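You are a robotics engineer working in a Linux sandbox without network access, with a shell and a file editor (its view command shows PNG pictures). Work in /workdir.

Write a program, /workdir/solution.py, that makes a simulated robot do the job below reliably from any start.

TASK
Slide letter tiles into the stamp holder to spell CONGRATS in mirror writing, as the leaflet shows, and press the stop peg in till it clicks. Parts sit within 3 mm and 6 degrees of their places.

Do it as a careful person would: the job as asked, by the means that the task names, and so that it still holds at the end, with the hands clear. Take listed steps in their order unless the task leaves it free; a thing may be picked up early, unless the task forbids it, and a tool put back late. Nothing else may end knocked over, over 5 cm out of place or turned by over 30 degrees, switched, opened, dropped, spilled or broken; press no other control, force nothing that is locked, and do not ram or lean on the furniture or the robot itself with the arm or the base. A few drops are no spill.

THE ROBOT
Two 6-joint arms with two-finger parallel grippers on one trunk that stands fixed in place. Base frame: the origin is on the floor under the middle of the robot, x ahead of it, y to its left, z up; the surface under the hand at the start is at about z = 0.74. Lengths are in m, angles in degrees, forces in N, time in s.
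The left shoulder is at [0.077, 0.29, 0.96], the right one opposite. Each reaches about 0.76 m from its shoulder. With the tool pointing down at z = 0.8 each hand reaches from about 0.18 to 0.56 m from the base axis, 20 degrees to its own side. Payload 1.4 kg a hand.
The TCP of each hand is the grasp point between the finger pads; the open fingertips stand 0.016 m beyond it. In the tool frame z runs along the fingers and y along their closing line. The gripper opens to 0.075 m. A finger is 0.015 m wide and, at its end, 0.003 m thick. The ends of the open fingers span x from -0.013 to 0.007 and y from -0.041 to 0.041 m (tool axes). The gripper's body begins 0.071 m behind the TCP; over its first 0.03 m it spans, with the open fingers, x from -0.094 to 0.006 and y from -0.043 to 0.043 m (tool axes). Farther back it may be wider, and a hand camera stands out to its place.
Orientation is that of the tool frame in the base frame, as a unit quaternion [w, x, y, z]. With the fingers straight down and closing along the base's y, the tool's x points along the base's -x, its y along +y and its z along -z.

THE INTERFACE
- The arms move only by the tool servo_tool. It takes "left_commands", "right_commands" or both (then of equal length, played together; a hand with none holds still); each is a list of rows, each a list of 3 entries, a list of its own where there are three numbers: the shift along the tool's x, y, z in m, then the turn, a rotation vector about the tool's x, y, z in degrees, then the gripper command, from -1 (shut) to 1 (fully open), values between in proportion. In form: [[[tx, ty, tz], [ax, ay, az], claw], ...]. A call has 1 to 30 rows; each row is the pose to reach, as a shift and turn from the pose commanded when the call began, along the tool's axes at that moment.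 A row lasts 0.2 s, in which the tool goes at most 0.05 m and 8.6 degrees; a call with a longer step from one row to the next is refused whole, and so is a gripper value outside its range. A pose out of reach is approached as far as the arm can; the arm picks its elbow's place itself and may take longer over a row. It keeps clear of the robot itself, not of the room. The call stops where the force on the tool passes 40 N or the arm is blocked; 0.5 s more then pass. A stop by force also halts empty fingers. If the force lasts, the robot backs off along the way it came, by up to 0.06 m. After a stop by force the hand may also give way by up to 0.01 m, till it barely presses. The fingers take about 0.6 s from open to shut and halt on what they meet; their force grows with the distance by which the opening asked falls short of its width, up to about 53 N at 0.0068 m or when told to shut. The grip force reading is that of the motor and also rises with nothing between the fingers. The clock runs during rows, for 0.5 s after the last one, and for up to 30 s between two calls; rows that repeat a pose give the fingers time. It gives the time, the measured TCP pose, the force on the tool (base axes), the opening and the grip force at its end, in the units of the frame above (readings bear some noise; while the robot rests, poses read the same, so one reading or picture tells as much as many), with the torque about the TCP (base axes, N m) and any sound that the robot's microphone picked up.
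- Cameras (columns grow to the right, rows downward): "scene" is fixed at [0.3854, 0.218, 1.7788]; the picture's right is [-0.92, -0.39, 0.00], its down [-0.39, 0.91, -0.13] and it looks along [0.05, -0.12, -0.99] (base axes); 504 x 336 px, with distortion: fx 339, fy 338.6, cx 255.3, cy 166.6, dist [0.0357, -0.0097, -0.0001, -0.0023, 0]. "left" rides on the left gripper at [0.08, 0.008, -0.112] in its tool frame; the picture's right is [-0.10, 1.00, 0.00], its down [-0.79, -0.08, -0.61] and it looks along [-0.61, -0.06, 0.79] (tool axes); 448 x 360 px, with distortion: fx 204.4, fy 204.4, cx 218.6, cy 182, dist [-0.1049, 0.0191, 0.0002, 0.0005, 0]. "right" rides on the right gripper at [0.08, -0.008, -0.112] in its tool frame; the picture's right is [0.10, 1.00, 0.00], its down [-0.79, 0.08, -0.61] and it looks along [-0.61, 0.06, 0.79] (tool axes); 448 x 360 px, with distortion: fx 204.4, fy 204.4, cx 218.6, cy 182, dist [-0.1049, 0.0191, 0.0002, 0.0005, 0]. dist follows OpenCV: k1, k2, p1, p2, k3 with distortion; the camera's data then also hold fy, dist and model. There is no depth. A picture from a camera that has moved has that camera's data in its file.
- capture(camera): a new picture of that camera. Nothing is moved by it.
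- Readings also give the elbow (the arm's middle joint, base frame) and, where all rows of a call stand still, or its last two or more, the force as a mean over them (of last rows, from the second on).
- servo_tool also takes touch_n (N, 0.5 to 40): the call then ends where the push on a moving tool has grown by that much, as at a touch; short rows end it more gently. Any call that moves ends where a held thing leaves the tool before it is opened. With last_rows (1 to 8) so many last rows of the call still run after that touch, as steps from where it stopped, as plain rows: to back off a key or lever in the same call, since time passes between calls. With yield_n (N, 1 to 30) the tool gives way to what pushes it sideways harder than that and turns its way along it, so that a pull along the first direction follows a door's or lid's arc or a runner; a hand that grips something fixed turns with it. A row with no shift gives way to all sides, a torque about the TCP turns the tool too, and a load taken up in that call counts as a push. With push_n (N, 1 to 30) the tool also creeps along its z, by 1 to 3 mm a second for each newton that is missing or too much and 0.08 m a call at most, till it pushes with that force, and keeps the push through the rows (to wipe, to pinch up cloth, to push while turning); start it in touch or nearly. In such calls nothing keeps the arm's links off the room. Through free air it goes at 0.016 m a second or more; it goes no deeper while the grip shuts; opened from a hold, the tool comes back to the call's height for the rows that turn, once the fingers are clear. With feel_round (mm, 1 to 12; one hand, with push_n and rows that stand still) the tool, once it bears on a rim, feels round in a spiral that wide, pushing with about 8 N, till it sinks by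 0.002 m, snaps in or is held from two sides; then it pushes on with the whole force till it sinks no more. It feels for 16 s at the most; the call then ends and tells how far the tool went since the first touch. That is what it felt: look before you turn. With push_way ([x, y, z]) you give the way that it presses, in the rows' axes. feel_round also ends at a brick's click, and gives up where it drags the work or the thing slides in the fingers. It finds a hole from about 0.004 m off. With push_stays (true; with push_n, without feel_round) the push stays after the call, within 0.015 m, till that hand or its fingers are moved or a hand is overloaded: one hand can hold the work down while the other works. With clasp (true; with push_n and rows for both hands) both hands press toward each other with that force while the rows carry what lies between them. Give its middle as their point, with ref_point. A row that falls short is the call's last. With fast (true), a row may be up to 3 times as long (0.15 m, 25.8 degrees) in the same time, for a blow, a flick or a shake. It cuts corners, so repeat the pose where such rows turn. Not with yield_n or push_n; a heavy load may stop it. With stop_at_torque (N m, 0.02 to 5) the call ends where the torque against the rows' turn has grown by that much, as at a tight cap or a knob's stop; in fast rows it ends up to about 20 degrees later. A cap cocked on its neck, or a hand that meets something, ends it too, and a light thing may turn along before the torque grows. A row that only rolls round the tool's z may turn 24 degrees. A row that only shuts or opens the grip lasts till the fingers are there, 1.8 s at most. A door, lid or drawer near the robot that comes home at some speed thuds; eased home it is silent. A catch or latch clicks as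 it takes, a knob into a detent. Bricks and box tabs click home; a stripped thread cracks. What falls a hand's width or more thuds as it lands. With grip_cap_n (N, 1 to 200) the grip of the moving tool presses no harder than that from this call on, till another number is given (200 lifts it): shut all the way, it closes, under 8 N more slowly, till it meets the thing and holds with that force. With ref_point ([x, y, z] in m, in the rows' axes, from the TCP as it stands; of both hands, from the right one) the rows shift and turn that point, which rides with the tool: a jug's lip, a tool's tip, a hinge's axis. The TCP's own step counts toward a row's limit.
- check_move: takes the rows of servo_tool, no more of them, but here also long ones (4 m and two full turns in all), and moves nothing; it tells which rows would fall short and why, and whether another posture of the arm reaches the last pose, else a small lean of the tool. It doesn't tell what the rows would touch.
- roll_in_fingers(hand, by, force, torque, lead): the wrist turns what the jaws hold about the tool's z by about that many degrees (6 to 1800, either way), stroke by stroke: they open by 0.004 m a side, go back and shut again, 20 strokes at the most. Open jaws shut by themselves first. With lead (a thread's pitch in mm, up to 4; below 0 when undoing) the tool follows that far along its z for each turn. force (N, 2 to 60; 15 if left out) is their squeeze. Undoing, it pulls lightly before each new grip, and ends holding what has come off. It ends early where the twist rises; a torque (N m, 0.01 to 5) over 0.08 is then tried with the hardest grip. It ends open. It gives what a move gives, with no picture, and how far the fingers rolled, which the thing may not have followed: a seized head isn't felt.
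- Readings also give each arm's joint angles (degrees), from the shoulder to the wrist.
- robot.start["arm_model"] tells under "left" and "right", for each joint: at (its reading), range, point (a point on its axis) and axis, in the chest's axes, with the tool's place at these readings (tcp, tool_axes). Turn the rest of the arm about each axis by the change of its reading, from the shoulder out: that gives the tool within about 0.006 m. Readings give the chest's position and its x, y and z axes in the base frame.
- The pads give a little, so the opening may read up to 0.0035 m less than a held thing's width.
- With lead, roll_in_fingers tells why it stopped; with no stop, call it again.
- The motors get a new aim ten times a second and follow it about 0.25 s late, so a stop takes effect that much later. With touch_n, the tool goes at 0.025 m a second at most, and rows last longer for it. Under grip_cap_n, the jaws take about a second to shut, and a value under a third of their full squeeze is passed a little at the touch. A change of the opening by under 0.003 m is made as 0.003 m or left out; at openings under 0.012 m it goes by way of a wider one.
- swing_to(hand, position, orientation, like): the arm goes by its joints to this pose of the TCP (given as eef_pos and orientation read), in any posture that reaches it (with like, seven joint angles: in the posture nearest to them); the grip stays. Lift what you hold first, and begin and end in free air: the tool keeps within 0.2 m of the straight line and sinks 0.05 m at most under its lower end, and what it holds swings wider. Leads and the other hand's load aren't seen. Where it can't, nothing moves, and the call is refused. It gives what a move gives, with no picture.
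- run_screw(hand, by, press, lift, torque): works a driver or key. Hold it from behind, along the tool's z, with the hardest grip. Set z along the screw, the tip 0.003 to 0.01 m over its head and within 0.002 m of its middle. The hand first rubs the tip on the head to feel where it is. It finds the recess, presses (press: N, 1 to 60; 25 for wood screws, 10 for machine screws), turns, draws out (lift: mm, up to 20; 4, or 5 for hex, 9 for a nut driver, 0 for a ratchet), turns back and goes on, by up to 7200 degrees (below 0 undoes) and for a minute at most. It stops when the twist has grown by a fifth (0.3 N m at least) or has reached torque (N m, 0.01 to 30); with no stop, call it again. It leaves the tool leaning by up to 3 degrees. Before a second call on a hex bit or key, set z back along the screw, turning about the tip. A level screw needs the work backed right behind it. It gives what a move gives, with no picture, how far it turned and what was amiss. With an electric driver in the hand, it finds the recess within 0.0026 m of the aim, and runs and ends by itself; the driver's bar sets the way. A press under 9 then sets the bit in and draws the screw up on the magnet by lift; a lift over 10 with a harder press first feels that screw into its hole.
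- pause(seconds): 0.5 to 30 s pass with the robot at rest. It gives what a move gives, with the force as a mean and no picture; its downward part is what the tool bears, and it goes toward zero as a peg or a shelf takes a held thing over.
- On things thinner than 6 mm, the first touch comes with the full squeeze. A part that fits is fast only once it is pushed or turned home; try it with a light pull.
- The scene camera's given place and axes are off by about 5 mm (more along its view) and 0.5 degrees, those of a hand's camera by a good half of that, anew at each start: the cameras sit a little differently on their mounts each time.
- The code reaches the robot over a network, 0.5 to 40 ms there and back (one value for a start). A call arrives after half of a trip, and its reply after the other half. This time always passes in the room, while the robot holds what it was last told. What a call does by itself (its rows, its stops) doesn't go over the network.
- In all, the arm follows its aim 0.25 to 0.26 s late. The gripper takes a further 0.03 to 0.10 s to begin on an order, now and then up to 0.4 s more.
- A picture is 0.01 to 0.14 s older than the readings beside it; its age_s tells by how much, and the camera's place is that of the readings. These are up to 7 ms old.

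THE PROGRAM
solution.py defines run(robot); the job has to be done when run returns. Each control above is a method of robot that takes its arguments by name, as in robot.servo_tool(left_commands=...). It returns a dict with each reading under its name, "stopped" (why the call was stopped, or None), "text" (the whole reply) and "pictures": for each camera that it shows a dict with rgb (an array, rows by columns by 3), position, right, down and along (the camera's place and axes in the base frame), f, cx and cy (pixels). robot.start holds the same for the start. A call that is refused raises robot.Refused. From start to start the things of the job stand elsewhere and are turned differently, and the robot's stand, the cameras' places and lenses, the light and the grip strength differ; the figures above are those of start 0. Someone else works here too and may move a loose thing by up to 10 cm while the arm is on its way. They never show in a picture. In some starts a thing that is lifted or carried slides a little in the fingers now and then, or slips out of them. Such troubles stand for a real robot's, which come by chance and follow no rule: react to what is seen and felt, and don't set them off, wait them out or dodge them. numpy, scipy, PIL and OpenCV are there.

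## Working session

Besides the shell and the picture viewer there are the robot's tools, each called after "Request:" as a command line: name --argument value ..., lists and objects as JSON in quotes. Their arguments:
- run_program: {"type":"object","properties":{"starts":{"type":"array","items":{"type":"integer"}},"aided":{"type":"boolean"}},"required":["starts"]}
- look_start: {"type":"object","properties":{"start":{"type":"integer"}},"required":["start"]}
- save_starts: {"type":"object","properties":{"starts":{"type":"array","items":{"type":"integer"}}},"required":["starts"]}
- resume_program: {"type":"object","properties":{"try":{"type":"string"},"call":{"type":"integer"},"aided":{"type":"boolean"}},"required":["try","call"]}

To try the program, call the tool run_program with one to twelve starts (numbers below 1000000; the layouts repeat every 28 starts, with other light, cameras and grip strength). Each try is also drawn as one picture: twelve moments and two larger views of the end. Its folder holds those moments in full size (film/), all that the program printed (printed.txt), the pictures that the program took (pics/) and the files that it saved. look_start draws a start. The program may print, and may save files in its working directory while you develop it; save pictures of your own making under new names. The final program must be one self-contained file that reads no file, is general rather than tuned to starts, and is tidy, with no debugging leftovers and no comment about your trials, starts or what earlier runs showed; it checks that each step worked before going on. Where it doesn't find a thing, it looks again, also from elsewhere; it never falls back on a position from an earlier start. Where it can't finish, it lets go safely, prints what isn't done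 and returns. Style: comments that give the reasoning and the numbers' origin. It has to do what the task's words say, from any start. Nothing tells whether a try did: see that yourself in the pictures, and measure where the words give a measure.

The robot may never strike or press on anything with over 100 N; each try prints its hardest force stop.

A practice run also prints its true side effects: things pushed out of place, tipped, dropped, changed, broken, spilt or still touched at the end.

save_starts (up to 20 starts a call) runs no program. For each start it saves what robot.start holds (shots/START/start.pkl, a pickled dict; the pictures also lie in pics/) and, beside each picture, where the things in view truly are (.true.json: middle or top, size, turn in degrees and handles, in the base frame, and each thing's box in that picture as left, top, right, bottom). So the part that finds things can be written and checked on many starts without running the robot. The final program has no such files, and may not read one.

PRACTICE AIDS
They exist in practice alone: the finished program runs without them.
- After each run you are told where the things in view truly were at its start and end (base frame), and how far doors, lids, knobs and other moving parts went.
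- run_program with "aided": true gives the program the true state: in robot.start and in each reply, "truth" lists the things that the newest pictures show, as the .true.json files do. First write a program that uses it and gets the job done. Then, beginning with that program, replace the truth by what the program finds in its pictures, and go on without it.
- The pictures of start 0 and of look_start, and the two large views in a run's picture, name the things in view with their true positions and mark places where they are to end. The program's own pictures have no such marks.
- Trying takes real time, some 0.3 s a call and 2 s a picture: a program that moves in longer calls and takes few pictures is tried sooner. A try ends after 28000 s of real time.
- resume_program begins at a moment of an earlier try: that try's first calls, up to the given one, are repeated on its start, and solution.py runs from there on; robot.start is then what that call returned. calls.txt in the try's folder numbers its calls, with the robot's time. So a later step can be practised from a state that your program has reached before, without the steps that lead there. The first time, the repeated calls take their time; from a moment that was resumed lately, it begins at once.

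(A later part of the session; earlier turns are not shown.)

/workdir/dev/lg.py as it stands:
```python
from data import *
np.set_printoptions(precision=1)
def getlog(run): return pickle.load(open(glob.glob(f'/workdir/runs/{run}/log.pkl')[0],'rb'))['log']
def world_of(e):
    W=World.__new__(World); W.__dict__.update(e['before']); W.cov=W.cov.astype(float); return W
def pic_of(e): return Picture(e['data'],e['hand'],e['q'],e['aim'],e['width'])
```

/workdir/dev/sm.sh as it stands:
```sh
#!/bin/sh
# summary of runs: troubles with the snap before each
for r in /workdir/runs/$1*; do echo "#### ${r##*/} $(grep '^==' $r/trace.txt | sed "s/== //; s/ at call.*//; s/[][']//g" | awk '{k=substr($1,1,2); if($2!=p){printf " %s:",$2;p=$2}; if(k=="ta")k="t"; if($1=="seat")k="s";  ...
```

Request:
run_program --starts '[7,22,9,1,12,18]' --aided true

```text
start 7: the program ran to its end; ended at 912 s after 700 calls; force stops 0; side effects: stamp stop is still touched; picture: runs/019_start7/film.png
truly, at the start (base frame, m): stamp holder middle [0.627, 0.096, 0.751], turned -31.0 degrees; letter s tile middle [0.464, -0.039, 0.752], turned -97.0 degrees; letter t tile middle [0.271, -0.117, 0.752], turned -110.0 degrees; letter a tile middle [0.533, -0.014, 0.752], turned -72.0 degrees; letter r tile middle [0.227, -0.025, 0.752], turned 124.0 degrees; letter g tile middle [0.395, 0.113, 0.752], turned -82.0 degrees; letter n tile middle [0.382, -0.114, 0.752], turned -140.0 degrees; letter o tile middle [0.39, -0.213, 0.752], turned 130.0 degrees; letter c tile middle [0.283, -0.054, 0.752], turned -84.0 degrees; teal stop peg middle [0.278, -0.275, 0.761], turned 145.0 degrees; letter e tile middle [0.516, 0.042, 0.752], turned -144.0 degrees; letter y tile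 middle [0.332, -0.24, 0.752], turned -119.0 degrees; peg block middle [0.278, -0.275, 0.747], turned -125.0 degrees
truly, at the end (base frame, m): stamp holder middle [0.553, 0.094, 0.751], turned -30.0 degrees; letter s tile middle [0.475, 0.139, 0.766], turned -30.0 degrees; letter t tile middle [0.494, 0.128, 0.766], turned -30.0 degrees; letter a tile middle [0.513, 0.118, 0.766], turned -30.0 degrees; letter r tile middle [0.532, 0.107, 0.766], turned -30.0 degrees; letter g tile middle [0.551, 0.096, 0.766], turned -30.0 degrees; letter n tile middle [0.57, 0.085, 0.766], turned -30.0 degrees; letter o tile middle [0.589, 0.074, 0.766], turned 150.0 degrees; letter c tile middle [0.608, 0.064, 0.766], turned -30.0 degrees; teal stop peg middle [0.302, 0.339, 1.1], turned -113.0 degrees; peg block middle [0.279, -0.274, 0.747], turned -126.0 degrees; letter y tile middle [0.332, -0.24, 0.752], turned -119.0 degrees
truly, parts that move: pink box inner wall turns from 90 (shut) to 0 (open) degrees: -0 at the start, -0 to -0 on the way, -0 at the end
S stopped short of its place
holder is not where it should be
N stopped short of its place
O stopped short of its place
peg is not where it should be
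peg is not where it should be
peg is not where it should be
peg is not where it should be
peg is not where it should be
peg is not where it should be
not done: peg

start 22: the program ran to its end; ended at 878 s after 658 calls; force stops 0; side effects: stamp stop is still touched; picture: runs/019_start22/film.png
truly, at the start (base frame, m): stamp holder middle [0.516, 0.223, 0.751], turned 46.0 degrees; letter s tile middle [0.603, -0.083, 0.752], turned -122.0 degrees; letter t tile middle [0.415, 0.084, 0.752], turned 143.0 degrees; letter a tile middle [0.251, -0.296, 0.752], turned 177.0 degrees; letter r tile middle [0.447, -0.2, 0.752], turned 76.0 degrees; letter g tile middle [0.411, -0.041, 0.752], turned 161.0 degrees; letter n tile middle [0.547, 0.01, 0.752], turned -126.0 degrees; letter o tile middle [0.445, 0.025, 0.752], turned 74.0 degrees; letter c tile middle [0.29, -0.092, 0.752], turned -86.0 degrees; teal stop peg middle [0.247, -0.175, 0.761], turned 148.0 degrees; peg block middle [0.247, -0.175, 0.747], turned -122.0 degrees; letter y tile middle [0.368, -0.205, 0.752], turned -119.0 degrees; letter e tile middle [0.552, 0.078, 0.752], turned -144.0 degrees
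truly, at the end (base frame, m): stamp holder middle [0.519, 0.183, 0.751], turned 48.0 degrees; letter s tile middle [0.458, 0.116, 0.766], turned 48.0 degrees; letter t tile middle [0.473, 0.132, 0.766], turned 48.0 degrees; letter a tile middle [0.487, 0.148, 0.766], turned 48.0 degrees; letter r tile middle [0.502, 0.164, 0.766], turned 48.0 degrees; letter g tile middle [0.517, 0.181, 0.766], turned 48.0 degrees; letter n tile middle [0.531, 0.197, 0.766], turned -132.0 degrees; letter o tile middle [0.546, 0.213, 0.766], turned -132.0 degrees; letter c tile middle [0.561, 0.229, 0.766], turned 48.0 degrees; teal stop peg middle [0.303, 0.343, 1.102], turned -95.0 degrees; letter y tile middle [0.368, -0.205, 0.752], turned -119.0 degrees
O stopped short of its place
C stopped short of its place
peg is not where it should be
peg is not where it should be
peg is not where it should be
peg is not where it should be
peg is not where it should be
peg is not where it should be
not done: peg

start 9: the program ran to its end; ended at 615 s after 428 calls; force stops 0; side effects: none; picture: runs/019_start9/film.png
truly, at the start (base frame, m): stamp holder middle [0.438, -0.023, 0.751], turned -139.0 degrees; letter s tile middle [0.585, -0.002, 0.752], turned -122.0 degrees; letter t tile middle [0.308, -0.009, 0.752], turned 112.0 degrees; letter a tile middle [0.62, -0.05, 0.752], turned -20.0 degrees; letter r tile middle [0.388, 0.077, 0.752], turned 64.0 degrees; letter g tile middle [0.463, 0.158, 0.752], turned -164.0 degrees; letter n tile middle [0.658, 0.034, 0.752], turned 167.0 degrees; letter o tile middle [0.349, 0.042, 0.752], turned -176.0 degrees; letter c tile middle [0.547, -0.129, 0.752], turned -139.0 degrees; teal stop peg middle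 [0.258, -0.185, 0.761], turned 116.0 degrees; letter y tile middle [0.368, -0.205, 0.752], turned -119.0 degrees; peg block middle [0.258, -0.185, 0.747], turned -154.0 degrees; letter e tile middle [0.552, 0.078, 0.752], turned -144.0 degrees; stamp leaflet middle [0.674, -0.252, 0.873], turned -136.0 degrees; red velvet bar middle [0.152, -0.4, 0.753], turned -126.0 degrees
truly, at the end (base frame, m): stamp holder middle [0.438, -0.023, 0.751], turned -139.0 degrees; letter s tile middle [0.505, 0.037, 0.766], turned -139.0 degrees; letter t tile middle [0.489, 0.022, 0.766], turned -139.0 degrees; letter a tile middle [0.473, 0.008, 0.766], turned -139.0 degrees; letter r tile middle [0.456, -0.007, 0.766], turned -139.0 degrees; letter g tile middle [0.44, -0.021, 0.766], turned -139.0 degrees; letter n tile middle [0.423, -0.035, 0.766], turned 41.0 degrees; letter o tile middle [0.407, -0.049, 0.766], turned -139.0 degrees; letter c tile middle [0.39, -0.064, 0.766], turned -139.0 degrees; teal stop peg middle [0.372, -0.08, 0.761], turned 82.0 degrees; red velvet bar middle [0.152, -0.4, 0.753], turned -126.0 degrees; letter y tile middle [0.368, -0.205, 0.752], turned -119.0 degrees; peg block middle [0.256, -0.185, 0.747], turned -154.0 degrees
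truly, parts that move: pink box inner wall turns from 90 (shut) to 0 (open) degrees: -0 at the start, -0 to -0 on the way, -0 at the end

start 1: the program ran to its end; ended at 904 s after 576 calls; force stops 0; side effects: none; picture: runs/019_start1/film.png
truly, at the start (base frame, m): stamp holder middle [0.38, -0.078, 0.751], turned -137.0 degrees; letter s tile middle [0.554, -0.036, 0.752], turned -119.0 degrees; letter t tile middle [0.291, 0.021, 0.752], turned 179.0 degrees; letter a tile middle [0.339, 0.056, 0.752], turned 118.0 degrees; letter r tile middle [0.604, 0.027, 0.752], turned -130.0 degrees; letter g tile middle [0.529, 0.126, 0.752], turned 11.0 degrees; letter n tile middle [0.462, -0.111, 0.752], turned -164.0 degrees; letter o tile middle [0.213, -0.142, 0.752], turned 65.0 degrees; letter c tile middle [0.41, 0.062, 0.752], turned 165.0 degrees; teal stop peg middle [0.23, -0.263, 0.761], turned 147.0 degrees; letter y tile middle [0.332, -0.24, 0.752], turned -119.0 degrees; peg block middle [0.23, -0.263, 0.747], turned -123.0 degrees; letter e tile middle [0.516, 0.042, 0.752], turned -144.0 degrees; stamp leaflet middle [0.545, -0.334, 0.873], turned -127.0 degrees
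truly, at the end (base frame, m): stamp holder middle [0.379, -0.058, 0.751], turned -142.0 degrees; letter s tile middle [0.449, -0.002, 0.766], turned -141.0 degrees; letter t tile middle [0.432, -0.016, 0.766], turned -142.0 degrees; letter a tile middle [0.415, -0.029, 0.766], turned -142.0 degrees; letter r tile middle [0.398, -0.043, 0.766], turned -141.0 degrees; letter g tile middle [0.381, -0.056, 0.766], turned -142.0 degrees; letter n tile middle [0.364, -0.07, 0.766], turned 38.0 degrees; letter o tile middle [0.346, -0.083, 0.766], turned 38.0 degrees; letter c tile middle [0.329, -0.097, 0.766], turned -142.0 degrees; teal stop peg middle [0.347, -0.007, 0.755], turned -5.0 degrees; stamp leaflet middle [0.545, -0.334, 0.873], turned -127.0 degrees; letter y tile middle [0.332, -0.24, 0.752], turned -119.0 degrees; peg block middle [0.23, -0.263, 0.747], turned -123.0 degrees
truly, parts that move: pink box inner wall turns from 90 (shut) to 0 (open) degrees: -0 at the start, -0 to -0 on the way, -0 at the end
the peg did not click
the peg did not click
holder is not where it should be
holder is not where it should be
peg is not where it should be
peg is not where it should be
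not done: peg

start 12: the program ran to its end; ended at 521 s after 393 calls; force stops 0; side effects: stamp g is still touched; picture: runs/019_start12/film.png
truly, at the start (base frame, m): stamp holder middle [0.328, 0.013, 0.751], turned -148.0 degrees; letter s tile middle [0.572, -0.009, 0.752], turned -150.0 degrees; letter t tile middle [0.37, -0.079, 0.752], turned 179.0 degrees; letter a tile middle [0.206, -0.076, 0.752], turned 8.0 degrees; letter r tile middle [0.469, -0.235, 0.752], turned 68.0 degrees; letter g tile middle [0.49, -0.084, 0.752], turned 104.0 degrees; letter n tile middle [0.44, -0.141, 0.752], turned -129.0 degrees; letter o tile middle [0.524, -0.202, 0.752], turned 51.0 degrees; letter c tile middle [0.447, 0.176, 0.752], turned 38.0 degrees; teal stop peg middle [0.188, -0.203, 0.761], turned 169.0 degrees; letter y tile middle [0.332, -0.24, 0.752], turned -119.0 degrees; peg block middle [0.188, -0.203, 0.747], turned -101.0 degrees; letter e tile middle [0.516, 0.042, 0.752], turned -144.0 degrees; stamp leaflet middle [0.637, -0.297, 0.873], turned -132.0 degrees
truly, at the end (base frame, m): stamp holder middle [0.328, 0.013, 0.751], turned -148.0 degrees; letter s tile middle [0.404, 0.061, 0.766], turned 32.0 degrees; letter t tile middle [0.385, 0.05, 0.766], turned -148.0 degrees; letter a tile middle [0.366, 0.037, 0.766], turned -149.0 degrees; letter r tile middle [0.34, 0.021, 0.766], turned -150.0 degrees; letter g tile middle [0.307, -0.343, 1.121], turned 81.0 degrees; letter n tile middle [0.44, -0.141, 0.752], turned -129.0 degrees; letter o tile middle [0.524, -0.202, 0.752], turned 51.0 degrees; letter c tile middle [0.447, 0.176, 0.752], turned 38.0 degrees; teal stop peg middle [0.188, -0.203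, 0.761], turned 169.0 degrees; letter y tile middle [0.332, -0.24, 0.752], turned -119.0 degrees; peg block middle [0.188, -0.203, 0.747], turned -101.0 degrees
T stopped short of its place
G did not go into its seat
G did not go into its seat
G did not go into its seat
G did not go into its seat
G did not go into its seat
G did not go into its seat
not done: G

start 18: the program ran to its end; ended at 431 s after 287 calls; force stops 0; side effects: none; picture: runs/019_start18/film.png
truly, at the start (base frame, m): stamp holder middle [0.41, 0.071, 0.751], turned -121.0 degrees; letter s tile middle [0.66, 0.102, 0.752], turned -164.0 degrees; letter t tile middle [0.355, -0.107, 0.752], turned 30.0 degrees; letter a tile middle [0.477, -0.084, 0.752], turned -100.0 degrees; letter r tile middle [0.601, -0.05, 0.752], turned 24.0 degrees; letter g tile middle [0.178, -0.203, 0.752], turned 159.0 degrees; letter n tile middle [0.407, -0.059, 0.752], turned 130.0 degrees; letter o tile middle [0.606, 0.266, 0.752], turned -91.0 degrees; letter c tile middle [0.708, 0.134, 0.752], turned 42.0 degrees; teal stop peg middle [0.229, -0.16, 0.761], turned 112.0 degrees; letter y tile middle [0.403, -0.17, 0.752], turned -119.0 degrees; peg block middle [0.229, -0.16, 0.747], turned -158.0 degrees; letter e tile middle [0.587, 0.113, 0.752], turned -144.0 degrees; red velvet bar middle [0.187, -0.364, 0.753], turned -126.0 degrees
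truly, at the end (base frame, m): stamp holder middle [0.41, 0.071, 0.751], turned -121.0 degrees; letter s tile middle [0.456, 0.149, 0.766], turned 59.0 degrees; letter t tile middle [0.445, 0.13, 0.766], turned -121.0 degrees; letter a tile middle [0.434, 0.111, 0.766], turned -121.0 degrees; letter r tile middle [0.422, 0.093, 0.766], turned -121.0 degrees; letter g tile middle [0.178, -0.203, 0.752], turned 159.0 degrees; letter n tile middle [0.407, -0.059, 0.752], turned 130.0 degrees; letter o tile middle [0.606, 0.266, 0.752], turned -91.0 degrees; letter c tile middle [0.708, 0.134, 0.752], turned 42.0 degrees; teal stop peg middle [0.229, -0.16, 0.761], turned 112.0 degrees; red velvet bar middle [0.187, -0.364, 0.753], turned -126.0 degrees; peg block middle [0.229, -0.16, 0.747], turned -158.0 degrees; letter y tile middle [0.403, -0.17, 0.752], turned -119.0 degrees
truly, parts that move: pink box inner wall turns from 90 (shut) to 0 (open) degrees: -0 at the start, -0 to -0 on the way, -0 at the end; pink box wall top turns from 90 (shut) to 0 (open) degrees: -0 at the start, -0 to -0 on the way, -0 at the end; pink box front wall turns from 90 (shut) to 0 (open) degrees: -0 at the start, -0 to -0 on the way, -0 at the end; pink box left front ear turns from 90 (shut) to 0 (open) degrees: -0 at the start, -0 to -0 on the way, -0 at the end
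G is not where it should be
G is out of reach
G is out of reach
G is out of reach
G is out of reach
G is out of reach
not done: G
```

```bash
cd /workdir && sh dev/sm.sh 019; cat dev/show.py
```

```text
#### 019_start1 su,dr, S:t,s,p, T:t,s,p, A:t,s,p, R:t,s,p, G:t,s,p, N:t,s,p, O:t,s,p, C:t,s,p, peg:t,s, :re, peg:t,s, :re, peg:t,s, :re,su,dr,re,su,dr, peg:s, :re, peg:s, :re,
   wall 20.5 [70.7 70.7  0. ] 615.28466959841 second 6.5 holder [63.8 64.  79.4] missing set()
 383 let_go r peg w38.1 share 1.00 h 0.98 est [87.2 0. 5.8 0. 0. -0. ] true [87. 0.9] z10 yaw-48 tilt2 << the peg did not click
 421 let_go r peg w38.2 share 1.00 h 0.98 est [87.1 -0.1 6.5 0. 0. -0. ] true [87. 0.9] z8 yaw-34 tilt2 << the peg did not click
 434 seat r peg w22.3 share 0.90 h 0.43 est [ 86. -3.8 32.5 0.3 -1.2 -179.3] true [87.1 1.1] z33 yaw-45 tilt6 << holder is not where it should be
   wall 20.4 [70.7 70.7  0. ] 615.055532682595 second 6.6 holder [54.9 62.6 73.3] missing set()
  call 476 servo_tool ['heard: thud']
 498 draw_holder r w75.0  << holder is not where it should be
   wall 20.7 [70.7 70.7  0. ] 615.055532682595 second 6.8 holder [55.4 66.4 77.6] missing set()
 566 seat r peg w75.0 share 0.00 h 0.96 est [ 89.3 -0.2 40.3 -0.6 1. 179.8] true [ -6.2 -59.9] z0 yaw137 tilt180 << peg is not where it should be
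 571 seat r peg w75.0 share 0.00 h 0.93 est [ 88.3 -0.3 39.1 -0.3 0.9 179.7] true [ -6.2 -59.9] z0 yaw137 tilt180 << peg is not where it should be
end {'holder': [-1.0, 20.0, 0.0]}
cpu 75 calls 576
#### 019_start12 su,dr, S:t,s,p, T:t,s,p, :re, T:p, A:t,s,st,t,s,p, R:t,s,p, G:t,s, :re, G:s, :re, G:s, :re, G:s, :re, G:s, :re, G:s, :re,
   wall 18.9 [69.5 71.9  0. ] 610.714365234438 second 6.7 holder [64.2 70.  82.3] missing set()
 129 slide l T w53.9 share 1.00 h 1.00 est [-61.6 0.2 14. 0. 0. -0.9] true [-61.6 -0.4] z14 yaw-2 tilt0 << T stopped short of its place
 282 seat r G w20.8 share 0.97 h 0.93 est [101.9 -1.5 21.3 -0.6 0.2 0. ] true [102. -4.8] z19 yaw0 tilt2 << G did not go into its seat
 301 seat r G w20.8 share 0.95 h 0.94 est [102. -2. 21.6 -0.9 0.5 -0. ] true [101.8 -7. ] z19 yaw-1 tilt2 << G did not go into its seat
 325 seat r G w20.8 share 0.97 h 0.96 est [100.6 -1.5 21.4 -0.9 0.5 0.1] true [100.9 -6.5] z19 yaw-1 tilt1 << G did not go into its seat
 346 seat r G w20.8 share 1.00 h 0.83 est [102.8 -3.8 21.1 -1.1 0.1 0.1] true [102.6 -7.5] z19 yaw-1 tilt1 << G did not go into its seat
 363 seat r G w20.8 share 0.95 h 0.96 est [102.8 -1.3 21.4 -1. 0.3 -0.2] true [102.3 -6.1] z19 yaw-1 tilt1 << G did not go into its seat
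 388 seat r G w20.8 share 0.97 h 0.96 est [103.4 -1.6 21.5 -1.1 0.2 -0.3] true [103.1 -6.7] z19 yaw-1 tilt1 << G did not go into its seat
end {}
cpu 35 calls 393
#### 019_start18 su,dr, S:se,t,s,p, T:t,s,p, A:t,s,p, R:t,s,st,t,s,p, G:t,dr,t,dr, :re, G:se,t,dr, :re, G:t,dr, :re, G:t,dr, :re, G:t,dr, :re, G:t,dr, :re,
   wall 15.8 [70.7 70.7  0. ] 707.9191104216794 second 8.3 holder [67.2 68.7 81.8] missing {'S', 'C', 'O'}
  call 235 servo_tool ["right hand out of reach, approached as far as the arm can: row 1 (row 1: the arm would meet the robot's body; short by 0.011 m and 2.0 degrees)"]
  call 237 servo_tool ["right hand out of reach, approached as far as the arm can: row 1 (row 1: the arm would meet the robot's body; short by 0.006 m and 2.0 degrees)"]
  call 243 servo_tool ["right hand out of reach, approached as far as the arm can: row 1 (row 1: the arm would meet the robot's body; short by 0.003 m and 1.0 degrees)"]
  call 255 servo_tool ["left hand out of reach, approached as far as the arm can: row 4 (row 4: the arm would meet the robot's body; short by 0.008 m and 1.0 degrees)"]
 257 drag l G w54.1 share 0.00 h 1.00 est [356.8 -58.4 0. 0. 0. -81.4] true [354.4 -57.7] z0 yaw-80 tilt0 << G is not where it should be
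 264 search l G w54.1 share 0.98 h 0.76 est [355. -58.5 0. 0. 0. -80.5] true [354.4 -57.7] z0 yaw-80 tilt0 << G is out of reach
 268 recover l w54.1  << G is out of reach
 272 recover l w54.1  << G is out of reach
 276 recover l w54.1  << G is out of reach
 280 recover l w54.1  << G is out of reach
end {}
cpu 27 calls 287
#### 019_start22 su,dr, S:t,s,st,t,s,p, T:t,s,st,t,s,p, A:t,s,st,t,s,p, R:t,s,st,t,s,p, G:t,s,st,t,s,p, N:t,s,st,t,s,p, O:t,s,p, :re, O:p, C:t,s,p, :re, C:p, peg:t,s, :re, peg:s, :re, peg:s, :re, peg:s, :re, peg:s, :re, peg:s, :re,
   wall 15.5 [70.7 70.7  0. ] 666.1571127187465 second 6.2 holder [73.2 75.9 87.6] missing set()
 437 slide l O w54.0 share 0.85 h 0.96 est [ 44.7 0.2 14. -0. -0. -179.8] true [40.4 0. ] z14 yaw-180 tilt0 << O stopped short of its place
 495 slide l C w53.8 share 0.86 h 0.90 est [66.1 -0.3 14. 0. 0. 0.2] true [62.3 -0.4] z14 yaw0 tilt0 << C stopped short of its place
 536 seat l peg w20.9 share 0.00 h 1.00 est [87.8 0.8 16.8 -0.3 -0.1 -0.6] true [87.1 0.4] z17 yaw-107 tilt2 << peg is not where it should be
 586 seat l peg w20.9 share 0.00 h 1.00 est [ 88.4 -0.5 12.8 -0.1 -0.5 -29.9] true [88.5 -1.1] z11 yaw-135 tilt7 << peg is not where it should be
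 600 seat l peg w20.9 share 0.00 h 0.97 est [88. -0.3 12.8 -0.2 -0.3 -0.1] true [87.8 -0.4] z11 yaw-103 tilt5 << peg is not where it should be
 621 seat l peg w20.6 share 0.00 h 0.97 est [88. -0.1 13.7 -0.2 -0.2 0.4] true [87.8 -0.4] z13 yaw-103 tilt3 << peg is not where it should be
 644 seat l peg w20.6 share 0.00 h 1.00 est [87.2 -1. 12.7 0.2 -0.5 -0.2] true [86.3 -1.7] z12 yaw-103 tilt6 << peg is not where it should be
 653 seat l peg w20.6 share 0.00 h 0.97 est [88.4 -0.4 12.7 -0.1 0. 0. ] true [87.8 -0.4] z12 yaw-103 tilt5 << peg is not where it should be
end {'holder': [3.0, -40.0, 0.0], 'peg block': [-2.0, 2.0, 0.0]}
cpu 50 calls 658
#### 019_start7 su,dr, S:t,s,p, :re, S:p, T:t,s,p, :re,su,dr, T:p, A:t,s,p, R:t,s,st,t,s,p, G:t,s,st,t,s,p, N:t,s,p, :re, N:p, O:t,s,p, :re, O:p, C:t,s,p, peg:t,s, :re, peg:s, :re, peg:s, :re, peg:s, :re, peg:s, :re, peg:s, :re,
   wall 16.0 [69.5 71.9  0. ] 594.3900909123989 second 6.9 holder [69.5 71.4 76.9] missing set()
 121 slide l S w53.6 share 0.87 h 0.84 est [-77.3 0.1 14. 0. 0. 0.1] true [-75.8 -0. ] z14 yaw1 tilt0 << S stopped short of its place
 161 slide l T w54.0 share 0.11 h 0.13 est [105.4 0.3 14. 0. 0. -0.3] true [104.4 0.9] z14 yaw0 tilt0 << holder is not where it should be
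   wall 17.4 [70.7 70.7  0. ] 601.4924334117495 second 6.8 holder [70.  71.8 78. ] missing set()
 448 slide l N w54.2 share 0.83 h 0.83 est [ 21.7 0.1 14. 0. 0. 179.9] true [19.2 0.7] z14 yaw0 tilt0 << N stopped short of its place
 497 slide l O w54.4 share 0.94 h 0.89 est [ 43.4 0.4 14. 0. 0. 179.7] true [40.7 1.5] z14 yaw-180 tilt0 << O stopped short of its place
 579 seat l peg w20.4 share 0.00 h 0.83 est [85.7 0.1 16.1 0.4 -1.3 3.5] true [84.6 1.5] z16 yaw-121 tilt3 << peg is not where it should be
 619 seat l peg w20.4 share 0.00 h 0.87 est [87.1 0.1 12.9 -0.4 -0.1 0.2] true [84.6 1.5] z12 yaw-124 tilt6 << peg is not where it should be
 644 seat l peg w20.4 share 0.00 h 0.87 est [87.1 -0.4 12.8 -0.2 -0.1 -0.1] true [85.1 0.6] z12 yaw-125 tilt6 << peg is not where it should be
 653 seat l peg w20.4 share 0.00 h 0.82 est [91.8 0.1 12.7 0.2 -0.9 -0.2] true [89.5 0.9] z11 yaw-124 tilt8 << peg is not where it should be
 676 seat l peg w20.4 share 0.00 h 0.84 est [87.3 1.5 13.1 0. -0. -0.2] true [85. 2.9] z12 yaw-124 tilt8 << peg is not where it should be
 694 seat l peg w20.4 share 0.00 h 0.87 est [89.5 -1.2 12. 0.2 -0.6 -0. ] true [87.8 -0.1] z11 yaw-124 tilt8 << peg is not where it should be
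end {'holder': [-74.0, -2.0, 0.0]}
cpu 52 calls 700
#### 019_start9 su,dr, S:t,s,p, T:t,s,p, A:t,s,p, R:t,s,p, G:t,s,p, N:se,t,s,p, O:t,s,p, C:t,s,p, peg:t,s,
   wall 18.9 [70.7 70.7  0. ] 659.5223413576432 second 7.9 holder [64.5 68.4 79.9] missing {'N'}
  call 421 servo_tool ['heard: snap']
end {}
cpu 36 calls 428
from lg import *
import cv2
# usage: show.py run n1 n2 ...   draws the sought edges of the named thing (green: found, red: missed)
def panel(e,sc=5,half=45,name=None):
    W=world_of(e); P=pic_of(e); sh=W.update(P); name=name or e['name']
    poses=W.in_camera(P,W.x); rgb=np.asarray(e['data']['rgb'],np.uint8)[...,::-1]
    c=P.project(apply(poses[name],np.array([[0,0,10.]])))[0] if name in poses else P.size/2
    M=np.array([[-sc,0,sc*(half+c[0])],[0,-sc,sc*(half+c[1])]],float)
    raw=cv2.warpAffine(rgb,M,(2*half*sc,2*half*sc),flags=cv2.INTER_CUBIC); im=raw.copy()
    def dot(p,col,r=2):
        for u in p: cv2.circle(im,tuple(np.round(M@[*u,1]).astype(int)),r,col,-1)
    for n in poses:
        for kind,pts,sp in W.outline(P,n,poses): dot(P.project(apply(poses[n],pts)),(0,0,255) if n==name else (0,128,255),3 if n==name else 2)
        m,s=W.trace(P,n,poses,0)
        if s: dot(m[2],(0,255,0))
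    cv2.putText(im,f"{e['n']} {e['where']} {name} {sh.get(name,-1):.2f}",(4,16),0,0.55,(0,255,255),1)
    return np.vstack([raw,im])
if __name__=='__main__':
    ims=[]
    for a in sys.argv[1:]:
        if '_' in a: L={e['n']:e for e in getlog(a) if e['kind']=='snap'}
        else: ims.append(panel(L[int(a)]))
    cv2.imwrite('/workdir/dev/m.png',np.hstack(ims))
```

```bash
cd /workdir/dev && python show.py 019_start22 532 536 586 019_start7 579 && grep -n -A22 "seat \['peg'\] at call 5[12]" ../runs/019_start22/trace.txt | cut -c1-200
```

```text
Traceback (most recent call last):
  File "/workdir/dev/show.py", line 22, in <module>
    else: ims.append(panel(L[int(a)]))
                           ~^^^^^^^^
KeyError: 532
```

```bash
cd /workdir/dev && grep -A40 "== take \['peg'\]" ../runs/019_start22/trace.txt | cut -c1-200 | head -50
```

```text
== take ['peg'] at call 510
 513 clasp l peg w53.8 share 1.00 h -1.00 est [-446.9  -38.2    6.     0.     0.   -48.2] true [-448.   -37.4] z6 yaw100 tilt0 F [-2.6  3.9 -0.5] strain [-0.1  0.5 -0.8  0.4  0.8  0.8]
 517 clasp l peg w53.8 share 1.00 h -1.00 est [-446.9  -38.2    6.     0.     0.   -48.2] true [-448.   -37.4] z6 yaw100 tilt0 F [-0.8 -0.9  1.4] strain [ 0.5  1.5  0.9 -0.8  1.2  0.9]
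 519 clasp l peg w53.8 share 1.00 h -1.00 est [-446.9  -38.2    6.     0.     0.   -48.2] true [-448.   -37.4] z6 yaw100 tilt0 F [-0.2 -0.6  1.7] strain [ 0.6  1.4  0.8 -0.9  1.2  0.8]
 522 take l peg w20.9 share 1.00 h -1.00 inhand [12.  -0.  30.3] true [-448.  -36.] z32 yaw100 tilt0 F [ 0.2  0.3 -3.1] strain [-0.3 -1.9 -1.3  0.9 -0.7 -0.4]
== seat ['peg'] at call 522
 525 seat l peg w20.9 share 0.92 h 0.96 est [82.6 -1.5 40.  -0.   0.2 -1.2] true [82.1 -1.5] z40 yaw-107 tilt1 F [-0.2 -0.9  2.4] strain [ 0.   1.6  0.7 -0.8 -1.  -0.9]
 527 seat l peg w20.9 share 0.92 h 0.96 est [86.5 -2.1 26.5 -0.4 -0.9 -0.3] true [84.9 -1.6] z26 yaw-106 tilt1 F [-0.9 -0.6  3.5] strain [ 0.4  2.2  1.  -1.4 -0.8 -0.8]
 536 seat l peg w20.9 share 0.00 h 1.00 est [87.8  0.8 16.8 -0.3 -0.1 -0.6] true [87.1  0.4] z17 yaw-107 tilt2 F [ 6.4 -2.5 -0.9] strain [ 0.4 -2.2  0.5 -0.7 -0.9  0.9]
!! trouble peg is not where it should be
== recover [] at call 536
 539 recover l peg w20.9 share 0.88 h 0.98 est [85.2  2.3 50.3  0.1  0.4 -0.8] true [85.8  1.9] z49 yaw-107 tilt2 F [0.4 0.8 0.3] strain [-0.1 -0.2  0.   0.  -0.  -0.1]
== seat ['peg'] at call 539
 541 seat l peg w20.9 share 0.96 h 0.93 est [ 85.7  -0.6  40.5  -0.2  -1.4 -29.4] true [85.6 -2.4] z39 yaw-136 tilt2 F [0.6 0.3 1.9] strain [ 0.2  1.4  0.7 -0.8  0.4  0.6]
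 543 seat l peg w20.9 share 0.89 h 0.98 est [ 85.   -0.6  17.8  -0.3  -1.6 -30.3] true [84.9 -1.6] z16 yaw-136 tilt3 F [-5.6  0.2  1.1] strain [ 0.5  1.5 -1.3 -0.8  0.7  0.7]
 547 seat l peg w20.9 share 1.00 h 0.89 est [ 87.1  -1.2  18.3  -1.   -2.7 -33.9] true [86.3 -1.7] z17 yaw-140 tilt4 F [-5.  -0.3  0.6] strain [ 0.5  1.3 -1.  -0.7  0.7  0.9]
 556 seat l peg w20.9 share 1.00 h 0.94 est [ 86.5   0.5  17.8  -1.4  -1.5 -35.8] true [85.7  0.5] z16 yaw-142 tilt5 F [-2.4  1.1  0.4] strain [ 0.4  1.2 -0.5  0.5 -0.8 -0.6]
 565 seat l peg w20.9 share 1.00 h 0.89 est [ 88.3   0.2  17.6  -0.7  -2.5 -42.4] true [87.8 -0.4] z16 yaw-149 tilt5 F [-2.7  0.   1.2] strain [ 0.3  1.1 -0.4 -0.4  1.   1. ]
 575 seat l peg w20.9 share 0.95 h 1.00 est [ 90.8  -2.7  14.8  -1.   -1.1 -30. ] true [90.5 -3.3] z13 yaw-136 tilt6 F [-6.6  1.2  2.5] strain [-0.5  2.  -1.1  1.2 -1.  -0.8]
 577 seat l peg w20.9 share 1.00 h 0.98 est [ 89.   -0.5  18.9  -0.2  -0.2 -29.9] true [87.8 -0.4] z16 yaw-136 tilt8 F [-5.7  0.7  0.3] strain [ 0.   1.5 -1.1  0.8  0.1 -0.6]
 579 seat l peg w20.9 share 1.00 h 0.96 est [ 87.2   1.3  18.4   0.4   0.1 -32.7] true [86.4  1.1] z16 yaw-139 tilt9 F [-5.8  0.1  0.1] strain [ 0.1  1.4 -1.   0.5  1.   1.1]
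 582 seat l peg w20.9 share 0.95 h 1.00 est [ 85.5  -0.5  18.3  -0.6   0.1 -29.7] true [85.6 -0.9] z16 yaw-136 tilt9 F [-5.4  0.5  0.3] strain [ 0.   1.4 -1.   0.3 -0.9 -0.8]
 584 seat l peg w20.9 share 0.90 h 0.98 est [ 86.9  -0.2  18.4  -0.6  -0.7 -28.8] true [86.4 -0.3] z16 yaw-135 tilt9 F [-5.   1.   0.7] strain [ 0.1  1.4 -1.   0.4 -0.9 -0.8]
 586 seat l peg w20.9 share 0.00 h 1.00 est [ 88.4  -0.5  12.8  -0.1  -0.5 -29.9] true [88.5 -1.1] z11 yaw-135 tilt7 F [-6.4  0.1  0.9] strain [ 0.   1.9 -1.3  0.5  0.8  0.8]
!! trouble peg is not where it should be
== recover [] at call 586
 589 recover l peg w20.9 share 1.00 h 0.92 est [ 86.9   1.3  49.5   0.2  -0.7 -30. ] true [86.4  1.1] z47 yaw-135 tilt8 F [ 0.   0.4 -0.2] strain [ 0.1 -0.2 -0.   0.   0.  -0. ]
== seat ['peg'] at call 589
 591 seat l peg w20.9 share 1.00 h 0.96 est [88.1  1.8 41.1 -0.6  1.3 -0.5] true [88.6  1.7] z38 yaw-105 tilt9 F [-5.1  1.1  0.1] strain [-0.3  0.3 -1.   0.6 -0.9 -0.8]
 593 seat l peg w20.9 share 0.91 h 0.95 est [89.2  1.  18.9 -0.3  1.  -0. ] true [89.3  1. ] z16 yaw-105 tilt8 F [ 0.  -0.5  1.7] strain [-0.6  1.5  0.9 -0.8 -1.2 -1.1]
 598 seat l peg w20.9 share 0.85 h 0.97 est [87.   0.1 16.2  0.1  0.1 -0.6] true [87.1  0.4] z14 yaw-105 tilt8 F [-2.2  0.7  0.6] strain [-0.4  1.4  0.3 -0.3 -0.8 -0.9]
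 600 seat l peg w20.9 share 0.00 h 0.97 est [88.  -0.3 12.8 -0.2 -0.3 -0.1] true [87.8 -0.4] z11 yaw-103 tilt5 F [-2.   0.3  4. ] strain [ 0.2  1.9  0.7 -0.7  0.  -0.9]
!! trouble peg is not where it should be
== recover [] at call 600
 603 recover l peg w20.6 share 0.95 h 0.96 est [86.2  2.2 48.4  0.4  0.5 -0.1] true [85.8  1.9] z46 yaw-103 tilt6 F [-0.2 -0.3  0.4] strain [-0.1 -0.2  0.  -0.1 -0.   0. ]
== seat ['peg'] at call 603
 605 seat l peg w20.6 share 0.91 h 0.86 est [87.6 -0.5 42.1 -0.5  0.1 -0.1] true [87.8 -0.4] z40 yaw-103 tilt5 F [-0.7  0.3  1.5] strain [-0.1  1.9  0.2 -0.2 -0.3 -0.3]
 607 seat l peg w20.6 share 0.90 h 1.00 est [88.3 -0.7 19.2 -0.6  0.7 -0.1] true [87.8 -0.4] z18 yaw-103 tilt5 F [-0.8  0.2  0.5] strain [-0.4  1.7  0.5 -0.4 -1.1 -0.9]
 616 seat l peg w20.6 share 0.67 h 0.87 est [85.5  0.3 17.4 -0.5  0.9  2.8] true [84.3  0.5] z16 yaw-100 tilt5 F [ 4.3 -1.6 -1.5] strain [-0.5 -2.1  0.5  0.5 -1.2 -1. ]
 619 seat l peg w20.6 share 0.83 h 0.90 est [87.1 -0.3 17.9 -0.4  0.2  1.3] true [86.4 -0.3] z17 yaw-102 tilt5 F [ 6.3 -0.8 -2.1] strain [-0.4 -2.1  0.5 -0.8 -1.  -0.8]
 621 seat l peg w20.6 share 0.00 h 0.97 est [88.  -0.1 13.7 -0.2 -0.2  0.4] true [87.8 -0.4] z13 yaw-103 tilt3 F [ 0.3 -1.1  3.3] strain [ 0.2  2.   0.7 -1.1 -0.   1.1]
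```

```bash
cd /workdir/dev && python show.py 019_start22 527 536 586 019_start7 579
```

```text
(no output)
```

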